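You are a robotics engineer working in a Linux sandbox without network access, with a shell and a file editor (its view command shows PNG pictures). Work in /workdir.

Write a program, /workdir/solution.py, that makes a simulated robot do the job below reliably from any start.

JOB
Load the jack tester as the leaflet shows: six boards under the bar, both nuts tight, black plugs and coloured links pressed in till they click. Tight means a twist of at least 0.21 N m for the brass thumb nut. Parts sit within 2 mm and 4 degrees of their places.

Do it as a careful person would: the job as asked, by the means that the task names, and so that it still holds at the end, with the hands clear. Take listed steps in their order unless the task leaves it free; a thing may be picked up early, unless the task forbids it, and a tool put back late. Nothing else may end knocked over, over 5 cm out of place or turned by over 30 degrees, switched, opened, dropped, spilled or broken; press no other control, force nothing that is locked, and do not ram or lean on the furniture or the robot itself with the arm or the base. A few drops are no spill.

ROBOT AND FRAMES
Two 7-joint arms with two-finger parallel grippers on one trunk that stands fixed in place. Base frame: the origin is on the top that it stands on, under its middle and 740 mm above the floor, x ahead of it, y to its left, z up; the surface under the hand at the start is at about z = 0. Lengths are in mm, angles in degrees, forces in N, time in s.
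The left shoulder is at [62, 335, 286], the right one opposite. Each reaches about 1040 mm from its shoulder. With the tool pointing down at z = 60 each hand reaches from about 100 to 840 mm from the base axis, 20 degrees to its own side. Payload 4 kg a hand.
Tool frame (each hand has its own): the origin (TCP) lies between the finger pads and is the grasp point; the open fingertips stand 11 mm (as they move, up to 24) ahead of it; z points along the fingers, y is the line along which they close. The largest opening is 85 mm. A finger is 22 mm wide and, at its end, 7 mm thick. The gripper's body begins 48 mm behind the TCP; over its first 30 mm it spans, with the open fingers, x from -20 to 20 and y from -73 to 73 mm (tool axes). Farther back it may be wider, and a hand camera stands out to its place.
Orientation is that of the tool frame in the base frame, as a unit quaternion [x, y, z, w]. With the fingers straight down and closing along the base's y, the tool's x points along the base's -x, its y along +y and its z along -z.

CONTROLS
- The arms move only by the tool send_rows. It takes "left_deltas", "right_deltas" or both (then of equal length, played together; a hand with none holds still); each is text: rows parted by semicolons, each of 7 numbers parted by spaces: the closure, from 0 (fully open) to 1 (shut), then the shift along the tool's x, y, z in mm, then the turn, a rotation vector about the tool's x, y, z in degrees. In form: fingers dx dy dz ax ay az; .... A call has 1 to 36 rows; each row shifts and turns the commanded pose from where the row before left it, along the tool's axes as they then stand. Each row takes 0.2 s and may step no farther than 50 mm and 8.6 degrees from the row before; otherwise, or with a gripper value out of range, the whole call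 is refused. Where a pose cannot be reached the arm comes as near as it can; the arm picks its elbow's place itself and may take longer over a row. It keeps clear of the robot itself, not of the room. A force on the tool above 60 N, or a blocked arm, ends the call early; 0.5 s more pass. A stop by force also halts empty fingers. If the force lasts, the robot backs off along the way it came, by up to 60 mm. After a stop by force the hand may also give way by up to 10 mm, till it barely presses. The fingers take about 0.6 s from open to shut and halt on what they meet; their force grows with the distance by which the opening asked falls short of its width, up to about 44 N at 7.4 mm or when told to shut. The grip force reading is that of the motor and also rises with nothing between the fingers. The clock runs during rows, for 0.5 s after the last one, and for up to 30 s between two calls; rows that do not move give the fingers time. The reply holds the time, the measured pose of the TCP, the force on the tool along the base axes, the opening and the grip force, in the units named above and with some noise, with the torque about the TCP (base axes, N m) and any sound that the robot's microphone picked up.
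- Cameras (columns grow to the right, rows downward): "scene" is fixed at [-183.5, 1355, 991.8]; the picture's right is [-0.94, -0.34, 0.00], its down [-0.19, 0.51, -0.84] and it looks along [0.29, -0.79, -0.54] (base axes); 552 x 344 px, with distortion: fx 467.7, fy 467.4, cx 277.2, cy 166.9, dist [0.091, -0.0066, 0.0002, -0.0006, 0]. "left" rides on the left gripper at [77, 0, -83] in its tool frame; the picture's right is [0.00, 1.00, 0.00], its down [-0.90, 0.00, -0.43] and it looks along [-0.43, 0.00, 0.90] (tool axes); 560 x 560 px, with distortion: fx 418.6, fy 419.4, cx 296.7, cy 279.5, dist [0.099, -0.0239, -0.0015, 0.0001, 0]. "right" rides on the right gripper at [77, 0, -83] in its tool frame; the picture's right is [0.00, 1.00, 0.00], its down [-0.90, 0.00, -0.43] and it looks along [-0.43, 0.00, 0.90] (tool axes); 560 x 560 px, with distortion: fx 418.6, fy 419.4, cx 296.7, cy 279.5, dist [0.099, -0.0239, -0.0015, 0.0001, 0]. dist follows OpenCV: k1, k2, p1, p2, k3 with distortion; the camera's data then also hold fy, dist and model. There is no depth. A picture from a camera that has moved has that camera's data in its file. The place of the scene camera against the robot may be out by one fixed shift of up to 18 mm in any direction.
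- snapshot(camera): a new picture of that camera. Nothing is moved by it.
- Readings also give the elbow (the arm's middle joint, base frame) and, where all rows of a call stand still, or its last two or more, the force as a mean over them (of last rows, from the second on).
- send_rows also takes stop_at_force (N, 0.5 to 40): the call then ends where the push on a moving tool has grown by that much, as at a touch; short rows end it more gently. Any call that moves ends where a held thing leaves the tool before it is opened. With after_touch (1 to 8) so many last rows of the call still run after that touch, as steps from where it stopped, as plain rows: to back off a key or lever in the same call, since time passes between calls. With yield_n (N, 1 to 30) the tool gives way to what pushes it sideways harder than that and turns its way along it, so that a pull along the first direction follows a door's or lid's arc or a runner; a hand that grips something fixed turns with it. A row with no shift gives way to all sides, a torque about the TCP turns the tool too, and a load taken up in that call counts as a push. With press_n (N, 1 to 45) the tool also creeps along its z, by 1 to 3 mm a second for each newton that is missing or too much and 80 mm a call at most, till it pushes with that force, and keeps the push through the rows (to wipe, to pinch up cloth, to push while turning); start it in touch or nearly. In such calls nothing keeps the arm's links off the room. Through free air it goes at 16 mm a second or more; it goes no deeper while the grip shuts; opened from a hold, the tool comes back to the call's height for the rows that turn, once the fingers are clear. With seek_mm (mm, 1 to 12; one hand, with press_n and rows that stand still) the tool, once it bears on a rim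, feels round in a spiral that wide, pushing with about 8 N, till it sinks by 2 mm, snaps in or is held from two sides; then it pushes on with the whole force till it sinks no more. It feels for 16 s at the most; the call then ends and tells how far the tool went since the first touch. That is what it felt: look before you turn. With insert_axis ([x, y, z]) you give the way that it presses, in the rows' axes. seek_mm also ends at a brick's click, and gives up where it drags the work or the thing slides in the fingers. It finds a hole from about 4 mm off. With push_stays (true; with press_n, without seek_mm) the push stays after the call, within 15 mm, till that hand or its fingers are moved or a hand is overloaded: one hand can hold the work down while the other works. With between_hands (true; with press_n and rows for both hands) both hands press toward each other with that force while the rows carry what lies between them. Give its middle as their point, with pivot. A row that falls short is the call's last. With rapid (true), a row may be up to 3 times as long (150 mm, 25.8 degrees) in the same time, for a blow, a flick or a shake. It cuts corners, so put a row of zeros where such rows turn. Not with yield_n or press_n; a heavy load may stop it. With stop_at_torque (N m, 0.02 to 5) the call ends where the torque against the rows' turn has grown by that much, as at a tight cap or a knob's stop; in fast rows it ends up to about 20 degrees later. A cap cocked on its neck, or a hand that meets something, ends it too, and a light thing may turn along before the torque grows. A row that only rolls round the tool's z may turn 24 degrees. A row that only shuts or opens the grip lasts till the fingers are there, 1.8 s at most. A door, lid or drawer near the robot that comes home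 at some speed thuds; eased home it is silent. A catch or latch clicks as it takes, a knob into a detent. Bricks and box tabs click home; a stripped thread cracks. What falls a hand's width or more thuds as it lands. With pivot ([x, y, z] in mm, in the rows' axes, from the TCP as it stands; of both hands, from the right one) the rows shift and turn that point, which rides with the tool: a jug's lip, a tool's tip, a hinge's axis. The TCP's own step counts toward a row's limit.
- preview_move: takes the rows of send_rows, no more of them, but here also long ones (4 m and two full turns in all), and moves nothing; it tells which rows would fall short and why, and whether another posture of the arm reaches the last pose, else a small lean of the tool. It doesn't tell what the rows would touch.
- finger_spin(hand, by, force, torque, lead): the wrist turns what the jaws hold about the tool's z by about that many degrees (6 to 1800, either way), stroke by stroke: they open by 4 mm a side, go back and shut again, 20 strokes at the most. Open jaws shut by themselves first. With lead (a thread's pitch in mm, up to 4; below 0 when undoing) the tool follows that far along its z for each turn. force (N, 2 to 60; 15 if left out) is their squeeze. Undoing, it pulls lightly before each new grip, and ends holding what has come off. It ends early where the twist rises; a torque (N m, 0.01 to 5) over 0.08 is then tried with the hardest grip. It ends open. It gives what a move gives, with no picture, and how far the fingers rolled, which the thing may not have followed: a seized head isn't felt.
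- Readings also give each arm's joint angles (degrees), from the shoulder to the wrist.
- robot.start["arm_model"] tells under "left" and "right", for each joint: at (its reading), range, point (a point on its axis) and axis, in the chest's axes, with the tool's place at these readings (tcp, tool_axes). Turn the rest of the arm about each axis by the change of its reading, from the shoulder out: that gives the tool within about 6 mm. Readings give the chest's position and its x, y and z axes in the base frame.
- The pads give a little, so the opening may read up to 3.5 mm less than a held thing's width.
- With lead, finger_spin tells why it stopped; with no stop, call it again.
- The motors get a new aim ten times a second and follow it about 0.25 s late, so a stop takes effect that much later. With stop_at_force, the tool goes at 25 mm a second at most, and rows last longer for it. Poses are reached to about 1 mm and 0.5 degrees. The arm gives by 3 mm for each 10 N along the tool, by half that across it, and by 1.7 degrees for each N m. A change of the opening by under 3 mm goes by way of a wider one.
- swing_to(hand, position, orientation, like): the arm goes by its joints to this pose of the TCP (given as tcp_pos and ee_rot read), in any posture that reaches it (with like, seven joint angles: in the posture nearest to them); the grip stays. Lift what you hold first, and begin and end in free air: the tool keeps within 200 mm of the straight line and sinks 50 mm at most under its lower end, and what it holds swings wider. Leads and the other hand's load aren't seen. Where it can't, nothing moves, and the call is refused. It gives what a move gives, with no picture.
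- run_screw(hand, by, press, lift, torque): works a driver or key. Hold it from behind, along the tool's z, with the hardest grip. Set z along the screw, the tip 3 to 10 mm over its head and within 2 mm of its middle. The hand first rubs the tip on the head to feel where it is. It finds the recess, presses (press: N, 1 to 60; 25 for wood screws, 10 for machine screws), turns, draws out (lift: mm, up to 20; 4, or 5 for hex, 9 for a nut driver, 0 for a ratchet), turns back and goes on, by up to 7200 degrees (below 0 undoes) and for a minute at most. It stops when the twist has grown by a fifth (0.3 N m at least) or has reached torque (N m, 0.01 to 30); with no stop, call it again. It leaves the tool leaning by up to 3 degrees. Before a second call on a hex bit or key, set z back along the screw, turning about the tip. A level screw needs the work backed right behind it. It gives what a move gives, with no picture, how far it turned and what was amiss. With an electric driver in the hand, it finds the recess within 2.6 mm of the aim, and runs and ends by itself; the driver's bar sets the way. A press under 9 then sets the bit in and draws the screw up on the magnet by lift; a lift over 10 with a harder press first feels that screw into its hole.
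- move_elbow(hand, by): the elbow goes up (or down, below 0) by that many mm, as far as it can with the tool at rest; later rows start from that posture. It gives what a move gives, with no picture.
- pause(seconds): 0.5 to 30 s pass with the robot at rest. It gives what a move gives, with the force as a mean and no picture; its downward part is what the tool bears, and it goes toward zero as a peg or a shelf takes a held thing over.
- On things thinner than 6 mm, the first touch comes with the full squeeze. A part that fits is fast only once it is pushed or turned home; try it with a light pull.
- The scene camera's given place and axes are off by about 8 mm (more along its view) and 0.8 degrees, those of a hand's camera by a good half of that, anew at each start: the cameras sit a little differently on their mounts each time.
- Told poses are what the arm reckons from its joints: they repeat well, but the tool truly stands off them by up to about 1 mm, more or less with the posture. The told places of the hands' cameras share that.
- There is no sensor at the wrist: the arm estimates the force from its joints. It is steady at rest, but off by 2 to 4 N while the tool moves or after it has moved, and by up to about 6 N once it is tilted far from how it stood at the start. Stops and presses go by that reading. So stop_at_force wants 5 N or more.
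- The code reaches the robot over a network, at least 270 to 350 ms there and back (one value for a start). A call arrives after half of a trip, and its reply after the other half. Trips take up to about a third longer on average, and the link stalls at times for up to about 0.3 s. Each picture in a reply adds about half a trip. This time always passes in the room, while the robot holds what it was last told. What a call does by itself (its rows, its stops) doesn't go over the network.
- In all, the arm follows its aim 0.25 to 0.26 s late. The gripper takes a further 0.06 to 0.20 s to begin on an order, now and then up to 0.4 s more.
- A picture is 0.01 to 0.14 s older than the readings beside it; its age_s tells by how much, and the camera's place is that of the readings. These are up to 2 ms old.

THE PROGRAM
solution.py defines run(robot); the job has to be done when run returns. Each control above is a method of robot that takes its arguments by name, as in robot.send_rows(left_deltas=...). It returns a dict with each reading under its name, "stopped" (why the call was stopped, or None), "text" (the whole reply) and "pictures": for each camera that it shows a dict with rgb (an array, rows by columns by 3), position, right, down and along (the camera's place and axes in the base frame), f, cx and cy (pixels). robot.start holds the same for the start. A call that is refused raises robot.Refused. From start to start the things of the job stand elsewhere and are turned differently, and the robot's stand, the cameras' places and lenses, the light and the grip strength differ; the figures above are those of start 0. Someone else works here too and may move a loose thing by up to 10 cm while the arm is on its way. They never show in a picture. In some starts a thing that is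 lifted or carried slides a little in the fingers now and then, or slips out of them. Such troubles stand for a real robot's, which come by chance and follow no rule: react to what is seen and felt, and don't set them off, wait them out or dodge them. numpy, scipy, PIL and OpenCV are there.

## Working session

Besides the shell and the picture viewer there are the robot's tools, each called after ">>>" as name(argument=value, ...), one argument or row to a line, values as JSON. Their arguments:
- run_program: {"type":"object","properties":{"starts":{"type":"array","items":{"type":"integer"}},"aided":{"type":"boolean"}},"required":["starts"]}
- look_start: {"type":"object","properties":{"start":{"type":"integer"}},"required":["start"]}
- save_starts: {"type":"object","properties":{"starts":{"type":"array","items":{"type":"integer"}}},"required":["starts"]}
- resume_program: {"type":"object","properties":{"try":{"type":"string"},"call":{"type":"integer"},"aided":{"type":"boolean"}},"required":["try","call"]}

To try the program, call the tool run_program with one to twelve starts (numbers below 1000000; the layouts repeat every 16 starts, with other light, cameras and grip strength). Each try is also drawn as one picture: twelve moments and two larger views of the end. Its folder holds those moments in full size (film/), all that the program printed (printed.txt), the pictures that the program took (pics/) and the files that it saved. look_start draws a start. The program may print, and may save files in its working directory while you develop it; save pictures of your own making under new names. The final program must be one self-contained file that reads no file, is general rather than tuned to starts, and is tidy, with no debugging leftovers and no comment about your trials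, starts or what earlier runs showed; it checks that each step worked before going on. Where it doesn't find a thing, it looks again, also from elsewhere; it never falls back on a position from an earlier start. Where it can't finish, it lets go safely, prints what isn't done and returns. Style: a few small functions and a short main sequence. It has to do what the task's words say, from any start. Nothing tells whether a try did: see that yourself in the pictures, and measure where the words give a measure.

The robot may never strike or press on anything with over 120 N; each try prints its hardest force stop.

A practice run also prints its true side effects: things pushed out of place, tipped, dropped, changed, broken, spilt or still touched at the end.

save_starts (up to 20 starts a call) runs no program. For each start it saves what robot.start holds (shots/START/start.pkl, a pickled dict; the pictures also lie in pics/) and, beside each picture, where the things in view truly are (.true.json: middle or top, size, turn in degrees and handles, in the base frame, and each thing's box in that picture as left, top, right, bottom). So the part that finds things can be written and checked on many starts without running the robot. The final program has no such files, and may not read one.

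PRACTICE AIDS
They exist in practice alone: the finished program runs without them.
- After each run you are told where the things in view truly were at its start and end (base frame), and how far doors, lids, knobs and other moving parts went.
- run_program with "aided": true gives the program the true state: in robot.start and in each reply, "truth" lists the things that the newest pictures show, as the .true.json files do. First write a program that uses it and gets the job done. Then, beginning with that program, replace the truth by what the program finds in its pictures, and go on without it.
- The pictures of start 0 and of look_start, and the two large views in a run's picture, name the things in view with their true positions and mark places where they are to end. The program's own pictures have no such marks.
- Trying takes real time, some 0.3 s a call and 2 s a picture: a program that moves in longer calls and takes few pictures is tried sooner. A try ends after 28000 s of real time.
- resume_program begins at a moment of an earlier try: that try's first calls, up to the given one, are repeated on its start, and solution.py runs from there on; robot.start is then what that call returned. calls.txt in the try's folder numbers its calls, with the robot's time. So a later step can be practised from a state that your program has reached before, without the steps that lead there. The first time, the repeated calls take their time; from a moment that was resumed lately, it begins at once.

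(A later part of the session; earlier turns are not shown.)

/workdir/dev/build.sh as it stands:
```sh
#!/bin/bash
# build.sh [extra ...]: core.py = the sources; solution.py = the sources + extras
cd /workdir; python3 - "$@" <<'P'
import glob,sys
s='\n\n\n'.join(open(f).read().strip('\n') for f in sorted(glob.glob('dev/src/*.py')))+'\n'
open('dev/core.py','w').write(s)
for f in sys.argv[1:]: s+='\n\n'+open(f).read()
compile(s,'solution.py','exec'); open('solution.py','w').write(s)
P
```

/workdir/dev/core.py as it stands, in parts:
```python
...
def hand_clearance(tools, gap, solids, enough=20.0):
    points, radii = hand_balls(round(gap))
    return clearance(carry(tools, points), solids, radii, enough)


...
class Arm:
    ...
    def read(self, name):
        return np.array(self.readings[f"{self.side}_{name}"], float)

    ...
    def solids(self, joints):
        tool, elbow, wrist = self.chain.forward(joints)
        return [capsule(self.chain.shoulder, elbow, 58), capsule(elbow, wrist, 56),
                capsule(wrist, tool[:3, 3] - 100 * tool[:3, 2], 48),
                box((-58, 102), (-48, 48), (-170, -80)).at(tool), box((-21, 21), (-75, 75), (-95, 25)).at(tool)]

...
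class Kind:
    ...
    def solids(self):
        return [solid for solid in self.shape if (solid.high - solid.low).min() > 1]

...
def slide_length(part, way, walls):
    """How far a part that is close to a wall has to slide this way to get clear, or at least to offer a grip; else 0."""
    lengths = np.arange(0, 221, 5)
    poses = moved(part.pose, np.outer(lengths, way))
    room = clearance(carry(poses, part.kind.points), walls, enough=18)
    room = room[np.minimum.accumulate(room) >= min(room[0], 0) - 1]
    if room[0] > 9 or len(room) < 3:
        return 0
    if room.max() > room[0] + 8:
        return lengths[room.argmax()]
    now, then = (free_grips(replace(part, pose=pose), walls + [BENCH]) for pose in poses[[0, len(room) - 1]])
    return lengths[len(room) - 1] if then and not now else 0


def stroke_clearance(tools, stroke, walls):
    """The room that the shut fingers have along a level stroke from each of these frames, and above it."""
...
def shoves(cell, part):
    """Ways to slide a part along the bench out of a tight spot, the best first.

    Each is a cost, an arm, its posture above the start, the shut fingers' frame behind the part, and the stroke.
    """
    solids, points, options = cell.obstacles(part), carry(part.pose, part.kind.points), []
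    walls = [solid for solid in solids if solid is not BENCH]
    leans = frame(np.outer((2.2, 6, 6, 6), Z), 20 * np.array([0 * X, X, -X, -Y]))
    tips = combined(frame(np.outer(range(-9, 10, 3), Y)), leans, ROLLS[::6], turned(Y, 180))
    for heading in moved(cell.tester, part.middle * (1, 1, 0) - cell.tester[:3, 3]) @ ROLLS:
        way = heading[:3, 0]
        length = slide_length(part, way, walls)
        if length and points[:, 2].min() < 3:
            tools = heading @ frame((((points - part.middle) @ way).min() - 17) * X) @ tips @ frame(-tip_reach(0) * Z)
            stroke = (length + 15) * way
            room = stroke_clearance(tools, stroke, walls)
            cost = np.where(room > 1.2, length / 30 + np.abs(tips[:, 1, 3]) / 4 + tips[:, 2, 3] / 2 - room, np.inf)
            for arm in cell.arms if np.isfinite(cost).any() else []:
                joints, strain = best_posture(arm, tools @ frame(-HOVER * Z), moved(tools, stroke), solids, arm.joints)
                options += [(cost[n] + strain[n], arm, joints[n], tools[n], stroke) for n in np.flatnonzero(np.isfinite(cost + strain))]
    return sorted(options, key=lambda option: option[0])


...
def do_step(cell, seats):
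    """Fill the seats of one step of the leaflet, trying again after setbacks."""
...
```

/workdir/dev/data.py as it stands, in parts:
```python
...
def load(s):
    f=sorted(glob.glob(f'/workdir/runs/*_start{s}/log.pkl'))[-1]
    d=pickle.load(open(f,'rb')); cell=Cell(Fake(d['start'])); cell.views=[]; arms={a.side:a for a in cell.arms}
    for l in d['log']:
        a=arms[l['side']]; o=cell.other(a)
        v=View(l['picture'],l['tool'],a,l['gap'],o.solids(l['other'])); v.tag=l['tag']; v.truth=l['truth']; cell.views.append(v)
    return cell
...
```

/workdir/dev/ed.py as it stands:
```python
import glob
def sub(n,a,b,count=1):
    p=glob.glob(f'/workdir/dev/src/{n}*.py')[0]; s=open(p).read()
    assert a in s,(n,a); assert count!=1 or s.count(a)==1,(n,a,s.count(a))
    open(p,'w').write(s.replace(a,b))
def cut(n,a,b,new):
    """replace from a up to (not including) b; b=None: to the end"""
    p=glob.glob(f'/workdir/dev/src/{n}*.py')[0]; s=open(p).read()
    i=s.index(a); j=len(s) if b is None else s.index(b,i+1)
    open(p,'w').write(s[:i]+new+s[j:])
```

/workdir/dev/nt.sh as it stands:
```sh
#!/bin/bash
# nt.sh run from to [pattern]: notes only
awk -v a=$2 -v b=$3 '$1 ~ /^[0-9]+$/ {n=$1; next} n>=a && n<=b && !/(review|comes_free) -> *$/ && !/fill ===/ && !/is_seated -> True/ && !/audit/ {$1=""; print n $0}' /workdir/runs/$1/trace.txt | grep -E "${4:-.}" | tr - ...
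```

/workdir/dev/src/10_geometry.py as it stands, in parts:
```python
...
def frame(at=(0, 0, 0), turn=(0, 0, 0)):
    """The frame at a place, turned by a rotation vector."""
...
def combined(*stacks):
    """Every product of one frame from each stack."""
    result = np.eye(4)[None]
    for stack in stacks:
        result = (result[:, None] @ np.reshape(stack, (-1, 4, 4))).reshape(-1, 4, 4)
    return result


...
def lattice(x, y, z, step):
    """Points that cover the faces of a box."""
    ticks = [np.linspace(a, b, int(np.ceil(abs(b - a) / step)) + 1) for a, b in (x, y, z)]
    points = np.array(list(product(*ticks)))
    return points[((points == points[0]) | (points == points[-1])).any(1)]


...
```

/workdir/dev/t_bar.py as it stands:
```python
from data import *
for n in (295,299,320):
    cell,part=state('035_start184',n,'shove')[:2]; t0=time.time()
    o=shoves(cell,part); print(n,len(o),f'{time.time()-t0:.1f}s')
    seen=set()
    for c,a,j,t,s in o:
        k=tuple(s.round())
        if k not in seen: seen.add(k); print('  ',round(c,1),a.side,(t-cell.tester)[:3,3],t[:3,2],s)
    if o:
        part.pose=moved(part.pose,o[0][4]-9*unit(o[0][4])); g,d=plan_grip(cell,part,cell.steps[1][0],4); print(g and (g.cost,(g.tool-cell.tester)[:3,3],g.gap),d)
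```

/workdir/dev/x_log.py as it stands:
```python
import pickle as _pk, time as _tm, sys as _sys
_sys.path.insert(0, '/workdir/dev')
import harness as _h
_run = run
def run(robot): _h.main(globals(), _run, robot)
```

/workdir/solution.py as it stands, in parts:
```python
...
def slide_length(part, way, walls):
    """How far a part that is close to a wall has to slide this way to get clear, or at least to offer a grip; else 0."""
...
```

```bash
cd /workdir/dev; python3 - <<'E'
from ed import *
sub('70','''for pose in poses[[0, len(room) - 1]])
    return lengths[len(room) - 1] if then and not now else 0''','''for pose in poses[[0, len(room) - 2]])
    return lengths[len(room) - 2] if then and not now else 0''')
E
./build.sh; python3 t_bar.py; ls ../runs/035_start184/states | grep fill | sort -n | tr '\n' ' ';  ls ../runs/035_start178/states | grep -E "fill|hunt" | sort -n | tr '\n' ' '; cat hooks.py
```

```text
295 0 1.7s
299 0 1.5s
320 0 1.6s
38_fill.pkl 70_fill.pkl 102_fill.pkl 150_fill.pkl 184_fill.pkl 211_fill.pkl 255_fill.pkl 279_fill.pkl 287_fill.pkl 291_fill.pkl 295_fill.pkl 316_fill.pkl 342_fill.pkl 362_fill.pkl 382_fill.pkl 409_fill.pkl 435_fill.pkl 461_fill.pkl 484_fill.pkl 509_fill.pkl 530_fill.pkl 552_fill.pkl 35_fill.pkl 69_fill.pkl 103_fill.pkl 134_fill.pkl 159_fill.pkl 167_fill.pkl 207_fill.pkl wrap(None,'fill',lambda cell,seat:f"=== {seat.kind.name} y={(seat.poses[0]-cell.tester)[1,3]:.0f}")
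wrap(None,'survey',None,lambda res,b,cell,*a:' '.join(desc(cell,p) for p in cell.loose()))
wrap('Scene','find_parts')
wrap('Scene','review',lambda cell,*a:list(cell.parts),lambda res,b,cell,*a:' '.join(['-'+desc(cell,p) for p in b if not any(q.kind is p.kind and norm(q.middle-p.middle)<6 for q in cell.parts)]+['+'+desc(cell,p) for p in cell.parts if not any(q.kind is p.kind and norm(q.middle-p.middle)<6 for q in b)]))
wrap(None,'take',lambda cell,part,seat:desc(cell,part))
wrap(None,'take_hold',lambda cell,g:f"{g.arm.side} w{g.hold.width} gap{g.gap:.0f} cost{g.cost:.1f} tilt{angle_between(g.tool[:3,2],-Z):.0f} skew{vec(g.askew)[[3,5]]} at{g.tool[:3,3]}",keep=False)
wrap(None,'lay_down',lambda cell,arm,seat:'')
wrap(None,'put_in')
wrap(None,'do_step')
wrap(None,'audit',lambda *a:'')
wrap(None,'measure_load',lambda cell,arm,views:arm.load.in_hand,lambda res,b,cell,arm,views:f"{arm.load.part.kind.name} lean{angle_between(arm.tool[:3,2],-Z):.0f} nv{len(views)} s{res.score:.2f} {off(b,inv(arm.tool)@res.pose)}")
wrap(None,'lower',None,lambda res,b,arm,goal:f"{off(goal,arm.load.part.pose)}",keep=False)
for _n in ('set_in','click_in'): wrap(None,_n,None,lambda res,b,arm,goal:f"{res} {off(goal,arm.load.part.pose)}",keep=False)
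wrap('Seat','misfit',None,None,keep=False)
wrap(None,'is_seated',None,lambda res,*a:res)
wrap(None,'shove',lambda cell,part:desc(cell,part),lambda res,b,cell,part:f'{res} {desc(cell,part)}')
wrap(None,'comes_free',None,lambda res,b,arm,f:f'{f} {res}' if f<20 or not res else '',keep=False)
```

```bash
cd /workdir/dev; python3 - <<'E'
from ed import *
sub('70','''combined(frame(np.outer(range(-9, 10, 3), Y)), leans''','''combined(frame(lattice((0, 3), (-9, 9), (0, 0), 3)), leans''')
sub('70','''            room = stroke_clearance(tools, stroke, walls)
''','''            room = np.minimum(stroke_clearance(tools, stroke, walls), hand_clearance(tools, 0, part.solids()))
''')
E
./build.sh; python3 t_bar.py; grep -n "def lattice" -A6 src/10_geometry.py; cat t_shove.py
```

```text
295 28 1.7s
   0.5 right [ 100.17 -180.47   26.13] [ 0.  0. -1.] [ 0.02 60.    0.  ]
(np.float64(11.97900644133092), array([103.14, 181.6 ,  25.12]), 36.0) False
299 28 1.2s
   0.3 right [  99.98 -180.15   26.13] [ 0.  0. -1.] [ 0.02 55.    0.  ]
(np.float64(11.201240189269853), array([102.87, 179.92,  25.12]), 36.0) False
320 28 1.2s
   0.5 right [  99.64 -180.82   26.13] [ 0.  0. -1.] [ 0.02 60.    0.  ]
(np.float64(11.543540836499188), array([102.72, 181.29,  25.3 ]), 36.0) False
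135:def lattice(x, y, z, step):
136-    """Points that cover the faces of a box."""
137-    ticks = [np.linspace(a, b, int(np.ceil(abs(b - a) / step)) + 1) for a, b in (x, y, z)]
138-    points = np.array(list(product(*ticks)))
139-    return points[((points == points[0]) | (points == points[-1])).any(1)]
140-
141-
from data import *
k=int(sys.argv[1]); seen=set()
for batch in sys.argv[2:]:
  for d in sorted(glob.glob(f'/workdir/runs/{batch}_*'))[k::2]:
    run=os.path.basename(d); n=min(int(os.path.basename(f).split('_')[0]) for f in glob.glob(d+'/states/*_do_step.pkl'))
    if batch=='015' and int(run[9:])%16 not in (1,5,12,13,15): continue
    cell=state(run,n,'do_step')[0]; out=[]
    for p in cell.loose():
        pts=carry(p.pose,p.kind.points)
        if pts[:,2].min()>3 or clearance(pts,cell.obstacles(p)[1:])>=8: continue
        t=time.time(); o=shoves(cell,p)
        out.append(f"{p.kind.name}{(p.pose-cell.tester)[:2,3].round().astype(int).tolist()} "+(f"{len(o)} {o[0][1].side[0]} {o[0][4][:2].round().astype(int).tolist()} lean{angle_between(o[0][3][:3,2],-Z):.0f}" if o else 'NONE')+f" {time.time()-t:.0f}s")
    print(run[9:],' | '.join(out).replace(', ',','),flush=True)
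```

```bash
cd /workdir/dev; cat > x_exp.py <<'E'

QUIET = False
def run(robot):
    import harness, os
    s = os.getcwd().split('_start')[-1].split('/')[0]
    n, step = {'184': (295, 1), '187': (727, 3), '178': (207, 0)}[s]
    cell, seat = harness.load(f'/workdir/runs/035_start{s}/states/{n}_fill.pkl', globals(), robot)
    do_step(cell, cell.steps[step])
E
./build.sh dev/x_exp.py dev/x_log.py; python3 - <<'E'
import pickle,re
print(set(re.findall(rb'/workdir/[\w/]+/raw',open('/workdir/runs/035_start184/states/295_fill.pkl','rb').read())))
E
df -h /workdir | tail -1
```

```text
{b'/workdir/runs/035_start184/raw'}
/dev/vda        252G   36G   46G  44% /
```

>>> resume_program(
  try="035_start184",
  call=295,
  aided=true,
)

```text
start 184: the program ran to its end; ended at 855 s after 78 calls; force stops 0; side effects: none; picture: runs/036_start184/film.png
truly, at the start (base frame, mm): jack board middle [327.0, 144.0, 15.0], turned 179.0 degrees; jack board middle [475.0, 151.0, 9.0], turned 24.0 degrees; clamp bar middle [455.0, -105.0, 21.0], turned -90.0 degrees; brass thumb nut middle [434.0, -411.0, 8.0], turned 61.0 degrees; brass thumb nut middle [202.0, -407.0, 8.0], turned 165.0 degrees; black test plug middle [215.0, -183.0, 7.0], turned -88.0 degrees; black test plug middle [161.0, -356.0, 7.0], turned -117.0 degrees; black test plug middle [517.0, -391.0, 7.0], turned 3.0 degrees; black test plug middle [277.0, -290.0, 6.0], turned 103.0 degrees; black test plug middle [348.0, -440.0, 7.0], turned 69.0 degrees; black test plug middle [279.0, -457.0, 7.0], turned -107.0 degrees; red link plug middle [444.0, -307.0, 7.0], turned -42.0 degrees; yellow link plug middle [210.0, -489.0, 20.0], turned 34.0 degrees; blue link plug middle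 [499.0, -177.0, 20.0], turned 122.0 degrees; black push rivet middle [370.0, -581.0, 12.0], turned -90.0 degrees; black push rivet middle [370.0, -623.0, 12.0], turned -90.0 degrees
truly, at the end (base frame, mm): jack board middle [289.0, -45.0, 45.0], turned -90.0 degrees; jack board middle [289.0, -5.0, 45.0], turned -89.0 degrees; jack board middle [289.0, -205.0, 45.0], turned -90.0 degrees; jack board middle [289.0, -85.0, 45.0], turned -90.0 degrees; jack board middle [289.0, -125.0, 45.0], turned -90.0 degrees; jack board middle [289.0, -165.0, 45.0], turned -90.0 degrees; clamp bar middle [297.0, -105.0, 50.0], turned -90.0 degrees; brass thumb nut middle [434.0, -411.0, 8.0], turned 61.0 degrees; brass thumb nut middle [202.0, -407.0, 8.0], turned 165.0 degrees; black test plug middle [215.0, -183.0, 7.0], turned -88.0 degrees; black test plug middle [161.0, -356.0, 7.0], turned -117.0 degrees; black test plug middle [517.0, -391.0, 7.0], turned 3.0 degrees; black test plug middle [277.0, -290.0, 6.0], turned 103.0 degrees; black test plug middle [348.0, -440.0, 7.0], turned 69.0 degrees; black test plug middle [279.0, -457.0, 7.0], turned -107.0 degrees; red link plug middle [444.0, -307.0, 7.0], turned -42.0 degrees
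real 126 s, cpu 16 s
```

>>> resume_program(
  try="035_start187",
  call=727,
  aided=true,
)

```text
start 187: the program crashed; ended at 6427 s after 1942 calls; force stops 0; side effects: none; picture: runs/037_start187/film.png
truly, at the start (base frame, mm): jack board middle [401.0, 620.0, 14.0], turned -72.0 degrees; jack board middle [329.0, 486.0, 14.0], turned -92.0 degrees; jack board middle [325.0, 697.0, 9.0], turned 152.0 degrees; jack board middle [182.0, 363.0, 9.0], turned 140.0 degrees; jack board middle [90.0, 646.0, 9.0], turned -130.0 degrees; clamp bar middle [485.0, 133.0, 7.0], turned -89.0 degrees; brass thumb nut middle [442.0, -60.0, 8.0], turned -80.0 degrees; brass thumb nut middle [175.0, -16.0, 8.0], turned -135.0 degrees; black test plug middle [225.0, 189.0, 7.0], turned -159.0 degrees; black test plug middle [260.0, -3.0, 25.0], turned 80.0 degrees; black test plug middle [278.0, 115.0, 7.0], turned 112.0 degrees; black test plug middle [104.0, 13.0, 7.0], turned 15.0 degrees; black test plug middle [442.0, 126.0, 6.0], turned 51.0 degrees; black test plug middle [414.0, 258.0, 8.0], turned 56.0 degrees; red link plug middle [194.0, 61.0, 7.0], turned 108.0 degrees; yellow link plug middle [155.0, 191.0, 20.0], turned -140.0 degrees
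truly, at the end (base frame, mm): jack board middle [289.0, 355.0, 45.0], turned -90.0 degrees; jack board middle [289.0, 315.0, 45.0], turned -90.0 degrees; jack board middle [289.0, 395.0, 45.0], turned -90.0 degrees; jack board middle [289.0, 275.0, 45.0], turned -90.0 degrees; jack board middle [289.0, 195.0, 45.0], turned -90.0 degrees; jack board middle [164.0, 380.0, 16.0], turned -123.0 degrees; clamp bar middle [297.0, 295.0, 50.0], turned -90.0 degrees; brass thumb nut middle [297.0, 437.0, 62.0], turned -27.0 degrees; brass thumb nut middle [169.0, 92.0, 8.0], turned 164.0 degrees; black test plug middle [300.0, 260.0, 61.0], turned -64.0 degrees; black test plug middle [297.0, 395.0, 62.0], turned -159.0 degrees; black test plug middle [167.0, 113.0, 6.0], turned 95.0 degrees; black test plug middle [490.0, 59.0, 7.0], turned 112.0 degrees; black test plug middle [297.0, 275.0, 62.0], turned 121.0 degrees; black test plug middle [176.0, 273.0, 6.0], turned 36.0 degrees; red link plug middle [194.0, 61.0, 7.0], turned 108.0 degrees
Trying again: no plug is where one was expected.
Trying again: there is no room to grip the plug.
Trying again: the fingers did not get the plug.
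Trying again: the fingers did not get the plug.
Trying again: the fingers did not get the plug.
Trying again: the fingers did not get the plug.
Trying again: the fingers did not get the plug.
Trying again: the plug slipped out of the fingers.
Trying again: there is no way to put the plug down.
Trying again: the plug did not go in.
Trying again: the plug did not go in.
Trying again: the plug did not go in.
Trying again: the plug did not go in.
Trying again: the plug did not go in.
Trying again: the plug did not go in.
Trying again: the plug did not go in.
Trying again: there is no way to put the plug down.
Trying again: the plug did not go in.
Trying again: there is no way to put the plug down.
Trying again: there is no way to put the plug down.
Trying again: the plug did not go in.
Trying again: the fingers did not get the plug.
Trying again: the fingers did not get the plug.
Trying again: the plug did not go in.
Trying again: the plug did not go in.
Trying again: the plug does not come free.
Trying again: the fingers did not get the plug.
Trying again: the plug did not go in.
Trying again: the plug did not go in.
Trying again: the plug did not go in.
Trying again: the plug did not go in.
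Trying again: the plug did not go in.
Trying again: the plug did not go in.
Trying again: the plug did not go in.
Trying again: the plug did not go in.
Trying again: the plug did not go in.
Traceback (most recent call last):
  File "solution.py", line 2102, in run
    def run(robot): _h.main(globals(), _run, robot)
                    ~~~~~~~^^^^^^^^^^^^^^^^^^^^^^^^
  File "/workdir/dev/harness.py", line 88, in main
    try: run(r)
         ~~~^^^
  File "solution.py", line 2095, in run
    do_step(cell, cell.steps[step])
    ~~~~~~~^^^^^^^^^^^^^^^^^^^^^^^^
  File "/workdir/dev/harness.py", line 81, in g
    res=f(*a,**k)
  File "solution.py", line 2070, in do_step
    raise Setback("there were too many setbacks")
<run_path>.Setback: there were too many setbacks
```

>>> resume_program(
  try="035_start178",
  call=207,
  aided=true,
)

```text
start 178: the program ran to its end; ended at 699 s after 100 calls; force stops 0; side effects: none; picture: runs/038_start178/film.png
truly, at the start (base frame, mm): jack board middle [111.0, 213.0, 9.0], turned -1.0 degrees; jack board middle [300.0, 306.0, 15.0], turned 147.0 degrees; jack board middle [482.0, 316.0, 9.0], turned -180.0 degrees; jack board middle [483.0, 468.0, 9.0], turned 70.0 degrees; jack board middle [435.0, 382.0, 13.0], turned -26.0 degrees; jack board middle [383.0, 508.0, 9.0], turned -171.0 degrees; clamp bar middle [455.0, 95.0, 21.0], turned -90.0 degrees; brass thumb nut middle [409.0, -22.0, 8.0], turned -48.0 degrees; brass thumb nut middle [408.0, 105.0, 8.0], turned 117.0 degrees; black test plug middle [436.0, -241.0, 6.0], turned -135.0 degrees; black test plug middle [446.0, -100.0, 7.0], turned 38.0 degrees; black test plug middle [532.0, -175.0, 7.0], turned -155.0 degrees; black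 test plug middle [278.0, -249.0, 6.0], turned -91.0 degrees; red link plug middle [408.0, -74.0, 7.0], turned 0.0 degrees; yellow link plug middle [461.0, -295.0, 20.0], turned 140.0 degrees; blue link plug middle [197.0, 70.0, 20.0], turned -61.0 degrees
truly, at the end (base frame, mm): jack board middle [289.0, 35.0, 45.0], turned -90.0 degrees; jack board middle [289.0, 75.0, 45.0], turned -90.0 degrees; jack board middle [289.0, 115.0, 45.0], turned -90.0 degrees; jack board middle [289.0, 155.0, 45.0], turned -90.0 degrees; jack board middle [289.0, -5.0, 45.0], turned -91.0 degrees; jack board middle [289.0, 195.0, 45.0], turned -90.0 degrees; clamp bar middle [455.0, 95.0, 21.0], turned -90.0 degrees; brass thumb nut middle [409.0, -22.0, 8.0], turned -48.0 degrees; brass thumb nut middle [408.0, 105.0, 8.0], turned 117.0 degrees; black test plug middle [436.0, -241.0, 6.0], turned -135.0 degrees; black test plug middle [135.0, -78.0, 7.0], turned -61.0 degrees; black test plug middle [446.0, -100.0, 7.0], turned 38.0 degrees; black test plug middle [532.0, -175.0, 7.0], turned -155.0 degrees; black test plug middle [118.0, 5.0, 7.0], turned 67.0 degrees; black test plug middle [278.0, -249.0, 6.0], turned -91.0 degrees; red link plug middle [408.0, -74.0, 7.0], turned 0.0 degrees
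Trying again: no board is where one was expected.
real 193 s, cpu 11 s
```

```bash
cd /workdir/dev; for r in 036_start184 037_start187 038_start178; do echo $r; ./nt.sh $r 0 999 '.' 130; done
```

```text
036_start184
4 shove bar[100,-10,4]t0s0.86
18 shove -> True bar[100,40,4]t0s0.86
22 take bar[98,39,2]t0s0.93
22 take_hold right w26 gap36 cost13.1 tilt0 skew[0. 0.] at[413.1 75.1 25.2]
30 lay_down
45 take bar[258,280,4]t0s0.85
45 take_hold left w26 gap36 cost1.2 tilt0 skew[0. 0.] at[589.9 184.7 25.1]
62 measure_load -> bar lean0 nv2 s0.60 [ 0.2 0. 3.8 -0. 1.5 -0. ]
65 lower -> [-0.1 0.3 -0.1 0.1 0.2 -0.1]
65 set_in -> True [-0.1 0.3 -0.1 0.1 0.2 -0.1]
037_start187
13 PRINT Trying again: no plug is where one was expected.
17 review -> -plug[-37,-180,7]t90s0.00 +plug[-33,-187,7]t91s0.86
17 take plug[-33,-187,7]t91s0.86
17 PRINT Trying again: there is no room to grip the plug.
21 shove plug[-32,-186,7]t90s0.80
36 shove -> True plug[-148,-186,7]t90s0.80
40 take plug[-148,-182,6]t90s0.78
40 take_hold left w13 gap23 cost3.5 tilt30 skew[0. 0.] at[183.6 113.9 27.8]
52 PRINT Trying again: the fingers did not get the plug.
56 shove plug[-148,-182,6]t90s0.82
56 shove -> False plug[-148,-182,6]t90s0.82
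56 take plug[-148,-182,6]t90s0.82
56 take_hold right w13 gap23 cost6.7 tilt30 skew[0. 0.] at[183.6 114.7 27.8]
71 PRINT Trying again: the fingers did not get the plug.
75 shove plug[-148,-182,7]t90s0.76
75 shove -> False plug[-148,-182,7]t90s0.76
75 take plug[-148,-182,7]t90s0.76
75 take_hold right w13 gap23 cost1.8 tilt0 skew[0. 0.] at[172.8 113.3 25.5]
84 PRINT Trying again: the fingers did not get the plug.
96 review -> +plug[128,-32,6]t90s0.65
100 shove plug[-148,-182,6]t90s0.77
100 shove -> False plug[-148,-182,6]t90s0.77
100 take plug[-148,-182,6]t90s0.77
100 take_hold left w13 gap23 cost10.4 tilt30 skew[0. 0.] at[183.5 113.9 27.8]
115 PRINT Trying again: the fingers did not get the plug.
119 shove plug[-148,-182,7]t90s0.84
119 shove -> False plug[-148,-182,7]t90s0.84
119 take plug[-148,-182,7]t90s0.84
119 take_hold left w13 gap17 cost6.3 tilt15 skew[0. 0.] at[173.3 107.7 28.7]
129 PRINT Trying again: the fingers did not get the plug.
133 review -> -plug[128,-32,6]t90s0.00 +plug[126,-34,11]t90s0.88
133 shove plug[126,-34,11]t90s0.88
133 shove -> False plug[126,-34,11]t90s0.88
133 take plug[126,-34,11]t90s0.88
133 take_hold left w13 gap23 cost1.7 tilt0 skew[0. 0.] at[447.2 260.6 31.6]
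144 lay_down
146 PRINT Trying again: the plug slipped out of the fingers.
153 review -> -plug[181,-279,52]t90s0.00 +plug[174,-274,6]t90s0.85
153 shove plug[174,-274,6]t90s0.85
153 shove -> False plug[174,-274,6]t90s0.85
153 take plug[174,-274,6]t90s0.85
153 take_hold right w13 gap23 cost4.8 tilt30 skew[0. 0.] at[503.8 13.8 27.8]
175 measure_load -> plug lean60 nv2 s0.77 [ 0.1 -0.1 0.3 -0. 0.4 -0. ]
181 lower -> [ 0.1 0.3 11.9 -0.5 -0.2 -0.3]
183 click_in -> False [ 0.7 1.1 -2.9 5.2 4.4 2.1]
189 measure_load -> plug lean59 nv2 s0.46 [-0.8 0.1 -0.7 -0. -7.7 -0. ]
189 PRINT Trying again: there is no way to put the plug down.
189 lay_down
204 shove plug[-138,-22,6]t90s0.87
204 shove -> False plug[-138,-22,6]t90s0.87
204 take plug[-138,-22,6]t90s0.87
204 take_hold right w13 gap23 cost3.7 tilt30 skew[0. 0.] at[191.6 266.1 27.8]
215 REFUSED it found no way there; nothing moved
220 measure_load -> plug lean60 nv2 s0.74 [-0.6 0.3 0.5 -0.1 0. 0.1]
226 lower -> [-0.6 -0.2 3.8 -0. 0.3 0.2]
227 click_in -> False [ 1. 0.8 -3.4 1.1 -0. 0.6]
233 measure_load -> plug lean60 nv2 s0.79 [-3.2 -0.3 -0.9 0. -0.1 -0. ]
235 lower -> [ 0.4 0.3 -0.2 0.3 -0.2 0.1]
236 click_in -> False [ 0.4 0.2 -0.3 1.4 0.1 0.4]
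243 measure_load -> plug lean60 nv2 s0.75 [ 0.3 -0. -0.3 -0.1 -0.6 0.1]
248 lower -> [ 0.1 -0.1 -0.4 -0. 0.1 0.1]
249 click_in -> False [ 0.1 0.1 -0.5 1.2 0.3 0.5]
251 PRINT Trying again: the plug did not go in.
251 lay_down
252 REFUSED it found no way there; nothing moved
269 shove plug[-141,-20,7]t90s0.91
269 shove -> False plug[-141,-20,7]t90s0.91
269 take plug[-141,-20,7]t90s0.91
269 take_hold right w13 gap23 cost7.2 tilt30 skew[0. 0.] at[188.5 268. 27.8]
290 measure_load -> plug lean60 nv2 s0.67 [-0. 0.1 0.5 -0. 0.1 0. ]
292 lower -> [ 0.4 0.4 -0.5 0.1 -0. -0.4]
293 click_in -> False [ 0.4 1.6 -3.3 1.7 0.3 0.3]
300 measure_load -> plug lean60 nv2 s0.64 [-3. -0.1 -0.5 -0. -0. 0.1]
306 lower -> [ 0.4 -0.4 -0.2 0.3 0.2 0.4]
307 click_in -> False [-0.5 1.6 -1.1 1.4 0.5 0.8]
314 measure_load -> plug lean60 nv2 s0.71 [ 0.5 -0. -1.4 -0. 7.8 0. ]
314 PRINT Trying again: the plug did not go in.
314 lay_down
316 REFUSED it found no way there; nothing moved
329 take plug[-139,40,6]t90s0.87
329 take_hold right w13 gap23 cost3.2 tilt30 skew[0. 0.] at[189.7 326.1 27.8]
349 measure_load -> plug lean60 nv2 s0.71 [ 0.6 0.2 0.8 -0.1 -0.3 0.1]
355 lower -> [ 0.4 0.3 -0.8 -0. 0.3 -0.3]
356 click_in -> False [-0.4 2.3 -4.8 1.4 0.7 0.2]
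362 measure_load -> plug lean60 nv2 s0.65 [-4.1 -0.2 -1.1 0. 0.9 -0. ]
368 lower -> [-0.2 -0.3 -0.6 0.1 0.2 0. ]
369 click_in -> False [-0.2 -0. -0.7 1. 0.5 0.3]
375 measure_load -> plug lean60 nv2 s0.78 [ 0.3 -0. -0.7 -0.1 0.2 0.1]
377 lower -> [ 0.1 0.7 -0.7 -0. -0.1 0.1]
378 click_in -> False [ 0.2 0.7 -0.7 1.2 0.4 0.2]
380 PRINT Trying again: the plug did not go in.
380 lay_down
398 shove plug[-141,41,7]t90s0.86
398 shove -> False plug[-141,41,7]t90s0.86
398 take plug[-141,41,7]t90s0.86
398 take_hold left w13 gap23 cost6.8 tilt30 skew[0. 0.] at[187.6 327. 27.8]
406 REFUSED it found no way there; nothing moved
413 measure_load -> plug lean60 nv2 s0.77 [ 0.3 -0.2 0.5 0. -0.1 -0. ]
417 lower -> [ 0.1 -0.2 -0.6 0.1 -0.2 -0.1]
418 click_in -> False [ 0.5 -0.2 -4.2 1.2 -0.9 -0.1]
424 measure_load -> plug lean60 nv2 s0.74 [-3.4 -0.1 -0.8 -0. -0.1 -0. ]
427 lower -> [-0. -0.2 -0.4 -0.2 -0.1 -0.1]
428 click_in -> False [ 0.6 0.5 -0.9 1. -0.7 -0.1]
434 measure_load -> plug lean60 nv2 s0.75 [ 0.3 -0. -0.9 -0. 0.7 0. ]
440 lower -> [ 0.3 0.8 -0.6 0. -0.1 -0. ]
441 click_in -> False [ 0.1 0.4 -0.6 1. -0.7 0. ]
443 PRINT Trying again: the plug did not go in.
443 lay_down
455 shove plug[180,-280,7]t90s0.87
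455 shove -> False plug[180,-280,7]t90s0.87
455 take plug[180,-280,7]t90s0.87
455 take_hold left w13 gap23 cost4.1 tilt45 skew[0. 0.] at[485.1 -2.2 26.2]
475 measure_load -> plug lean45 nv2 s0.67 [ 0.3 -0. 0.6 -0. -0. -0. ]
477 lower -> [ 0.1 0.1 -0.8 0.1 0.1 -0.3]
478 click_in -> False [ 1.4 0.3 -3.9 -0. 1. -0.3]
484 measure_load -> plug lean45 nv2 s0.63 [ 1.9 0.1 -0.7 0.1 5.6 0. ]
487 lower -> [-0.2 0.5 -1.4 0.2 0.1 0. ]
488 click_in -> False [ 0.9 0.1 -3.2 0.1 1. 0. ]
494 measure_load -> plug lean40 nv2 s0.68 [ 1.5 0. -1. 0.1 4.7 0.1]
500 lower -> [ 0.4 0.1 -1.3 0.1 -0. 0.1]
501 click_in -> False [-0.3 -0.4 -2.7 -0.1 0.6 -0.2]
503 PRINT Trying again: the plug did not go in.
503 lay_down
524 review -> -plug[260,-280,19]t90s0.00 +plug[261,-281,7]t90s0.90
524 take plug[261,-281,7]t90s0.90
524 take_hold right w13 gap23 cost4.0 tilt45 skew[0. 0.] at[564.9 -2.9 26.2]
534 REFUSED it found no way there; nothing moved
539 measure_load -> plug lean45 nv2 s0.71 [ 0.8 -0.1 1. 0. -0.1 0. ]
544 lower -> [ 0.1 0.4 -0.6 0. 0.2 -0.3]
545 click_in -> False [-0. 1.6 -3.5 1.1 0.5 0.2]
551 measure_load -> plug lean45 nv2 s0.48 [-0.1 0.1 -0.3 0. -0.5 0. ]
555 lower -> [ 0.5 0.3 -1.4 -0.2 0. -0.2]
556 click_in -> False [ 0.8 1.3 -3.5 0.9 0.3 0.4]
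562 measure_load -> plug lean45 nv2 s0.41 [ 0.2 -0. -0.3 -0. -0.7 -0. ]
564 lower -> [-0.2 0.7 -2.1 0.1 -0.1 0.1]
565 click_in -> False [ 0.3 1.2 -3.1 0.8 0.4 0.4]
567 PRINT Trying again: the plug did not go in.
567 lay_down
567 REFUSED it found no way there; nothing moved
588 shove plug[239,-281,7]t90s0.86
588 shove -> False plug[239,-281,7]t90s0.86
588 take plug[239,-281,7]t90s0.86
588 take_hold left w13 gap23 cost4.1 tilt45 skew[0. 0.] at[542.1 -2.6 26.2]
612 measure_load -> plug lean45 nv2 s0.67 [ 0.3 0. 3.3 -0. 2.2 -0. ]
618 lower -> [-0.3 -0. -1.8 0. 0.3 -0.1]
619 click_in -> False [ 1.3 1.1 -6.3 -0.3 0.8 -0.2]
628 measure_load -> plug lean43 nv2 s0.37 [ 0. -0. 0.3 -0. 1.4 -0. ]
630 lower -> [ 0.4 -0.3 -2.3 -0.2 0. 0.1]
631 click_in -> False [ 0.4 0.3 -6.7 -0.4 0.8 -0.2]
642 measure_load -> plug lean41 nv2 s0.49 [-1.8 0. -0.4 -0. -6.3 -0. ]
648 lower -> [ 0.5 0.2 5.9 -0. -0.1 -0. ]
649 click_in -> False [-0.1 -0.5 -6.6 -0.1 0.7 -0. ]
651 PRINT Trying again: the plug did not go in.
651 lay_down
667 review -> -plug[180,-360,6]t90s0.00 +plug[173,-359,6]t90s0.91
667 take plug[173,-359,6]t90s0.91
667 take_hold right w13 gap23 cost3.8 tilt30 skew[0. 0.] at[470.9 -64.3 27.8]
689 measure_load -> plug lean60 nv2 s0.70 [-0.6 -0.1 -0.1 -0. -0. -0. ]
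695 lower -> [ 0.4 -0.3 -1. 0. -0. -0. ]
696 click_in -> False [-1.1 2. -3.9 1.3 0.5 0.5]
702 measure_load -> plug lean60 nv2 s0.45 [-0.8 -0. -0.4 -0. -8.3 -0. ]
702 PRINT Trying again: there is no way to put the plug down.
702 lay_down
728 review -> -plug[-148,-182,6]t90s0.86 +plug[27,24,42]t90s0.86
733 shove plug[27,24,43]t90s0.81
733 shove -> False plug[27,24,43]t90s0.81
733 take plug[27,24,43]t90s0.81
733 take_hold left w13 gap23 cost3.7 tilt30 skew[0. 0.] at[357.4 325.4 63.8]
747 measure_load -> plug lean60 nv1 s0.80 [ 0.5 -0. 0.4 -0. 0.8 -0.1]
753 lower -> [-0.2 -0.8 -0.7 0.1 0.2 -0. ]
754 click_in -> False [ 0.3 -0.4 -3.7 1. 0.8 -0. ]
758 measure_load -> plug lean59 nv1 s0.81 [ 0.8 0. 0.6 0.1 -0.8 0.1]
764 lower -> [ 0.5 0.1 -0.8 -0.1 -0.3 0. ]
765 click_in -> False [ 0.4 0.1 -3.2 0.7 0.5 0.1]
769 measure_load -> plug lean60 nv1 s0.81 [ 0.2 -0.1 0.2 0. 0.2 0.1]
771 lower -> [-0.6 0.6 -2.7 -0.1 -0.2 0.1]
772 click_in -> False [-0.1 0.4 -3.1 0.7 0.7 0.2]
774 PRINT Trying again: the plug did not go in.
774 lay_down
812 shove plug[-141,-22,6]t90s0.90
812 shove -> False plug[-141,-22,6]t90s0.90
812 take plug[-141,-22,6]t90s0.90
812 take_hold right w13 gap23 cost5.5 tilt30 skew[0. 0.] at[167.3 257.9 27.8]
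828 measure_load -> plug lean60 nv2 s0.83 [ 0.4 -0.3 0.9 0. 0.5 0. ]
831 lower -> [ 0.5 -0.6 -1. -0.1 0.1 -0.1]
832 click_in -> False [-2. 2.1 -3.6 1. 0.8 0.4]
838 measure_load -> plug lean59 nv2 s0.45 [ -2.1 0. -0.8 0. -15.9 0. ]
838 PRINT Trying again: there is no way to put the plug down.
838 lay_down
870 shove plug[162,-281,6]t90s0.87
870 shove -> False plug[162,-281,6]t90s0.87
870 take plug[162,-281,6]t90s0.87
870 take_hold right w13 gap23 cost5.8 tilt30 skew[0. 0.] at[491.6 6.9 27.8]
890 measure_load -> plug lean60 nv2 s0.84 [ 0.1 -0. 0.7 0. 0.2 0. ]
893 lower -> [ 0.7 -0.3 -1.1 0.1 0.2 0.3]
894 click_in -> False [-1.3 1.7 -4. 1. 0.9 0.7]
900 measure_load -> plug lean60 nv2 s0.50 [-0.9 0. -0.7 -0. -7.4 0. ]
902 lower -> [-0.2 0.8 -1.7 -0.1 -0.1 0.1]
903 click_in -> False [-0.1 1.4 -3.7 1.4 0.8 0.7]
905 PRINT Trying again: there is no way to put the plug down.
905 lay_down
931 shove plug[182,-280,6]t90s0.88
931 shove -> False plug[182,-280,6]t90s0.88
931 take plug[182,-280,6]t90s0.88
931 take_hold right w13 gap23 cost6.5 tilt30 skew[0. 0.] at[512. 7.5 27.8]
943 measure_load -> plug lean60 nv2 s0.73 [ 0.5 -0.3 0.2 0. 0.2 0.1]
948 lower -> [ 0.7 -0.2 -1. 0.4 0. 0.3]
949 click_in -> False [ 0.4 0.9 -3.3 1.7 0.7 0.4]
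955 measure_load -> plug lean60 nv2 s0.48 [ 0.4 0. -0.5 -0. 0.2 -0. ]
958 lower -> [ 0.5 -0.2 -2.3 0.2 0.1 0.1]
959 click_in -> False [ 0.9 0.4 -2.8 1.7 0.6 0.4]
965 measure_load -> plug lean60 nv2 s0.64 [ 0.6 -0. -0.7 -0. -0.2 -0. ]
967 lower -> [ 0.5 -0.4 -1.7 -0.2 -0.1 0.1]
968 click_in -> False [ 0.5 -0.3 -2. 1.2 0.5 0.6]
970 PRINT Trying again: the plug did not go in.
970 lay_down
972 REFUSED it found no way there; nothing moved
992 review -> -plug[-140,60,6]t90s0.88 +plug[-154,67,6]t90s0.55
997 shove plug[-155,66,6]t90s0.67
997 shove -> False plug[-155,66,6]t90s0.67
997 take plug[-155,66,6]t90s0.67
997 take_hold right w13 gap23 cost4.8 tilt30 skew[0. 0.] at[174. 352.1 27.8]
038_start178
5 take board[-204,118,0]t0s0.89
5 take_hold right w11 gap21 cost1.6 tilt15 skew[0. 0.] at[109.4 218.2 37.1]
20 measure_load -> board lean15 nv2 s0.38 [ 0.3 -0. 0. 0.1 -0.4 -0.4]
23 lower -> [ 0.8 -0.1 -0. 0. -0.2 -0.2]
23 set_in -> True [ 0.8 -0.1 -0. 0. -0.2 -0.2]
46 review -> +board[-67,141,21]t120s0.54
56 review -> +board[-85,33,19]t60s0.76
56 PRINT Trying again: no board is where one was expected.
60 take board[-85,34,20]t61s0.70
60 take_hold right w11 gap21 cost3.1 tilt31 skew[0. 0.] at[205.3 128. 50.9]
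82 measure_load -> board lean30 nv2 s0.36 [ 0.3 0.1 0.6 0. -0.8 0.1]
88 lower -> [ 0.1 0.1 0.5 0.3 -0.2 0.1]
88 set_in -> True [ 0.1 0.1 0.5 0.3 -0.2 0.1]
```

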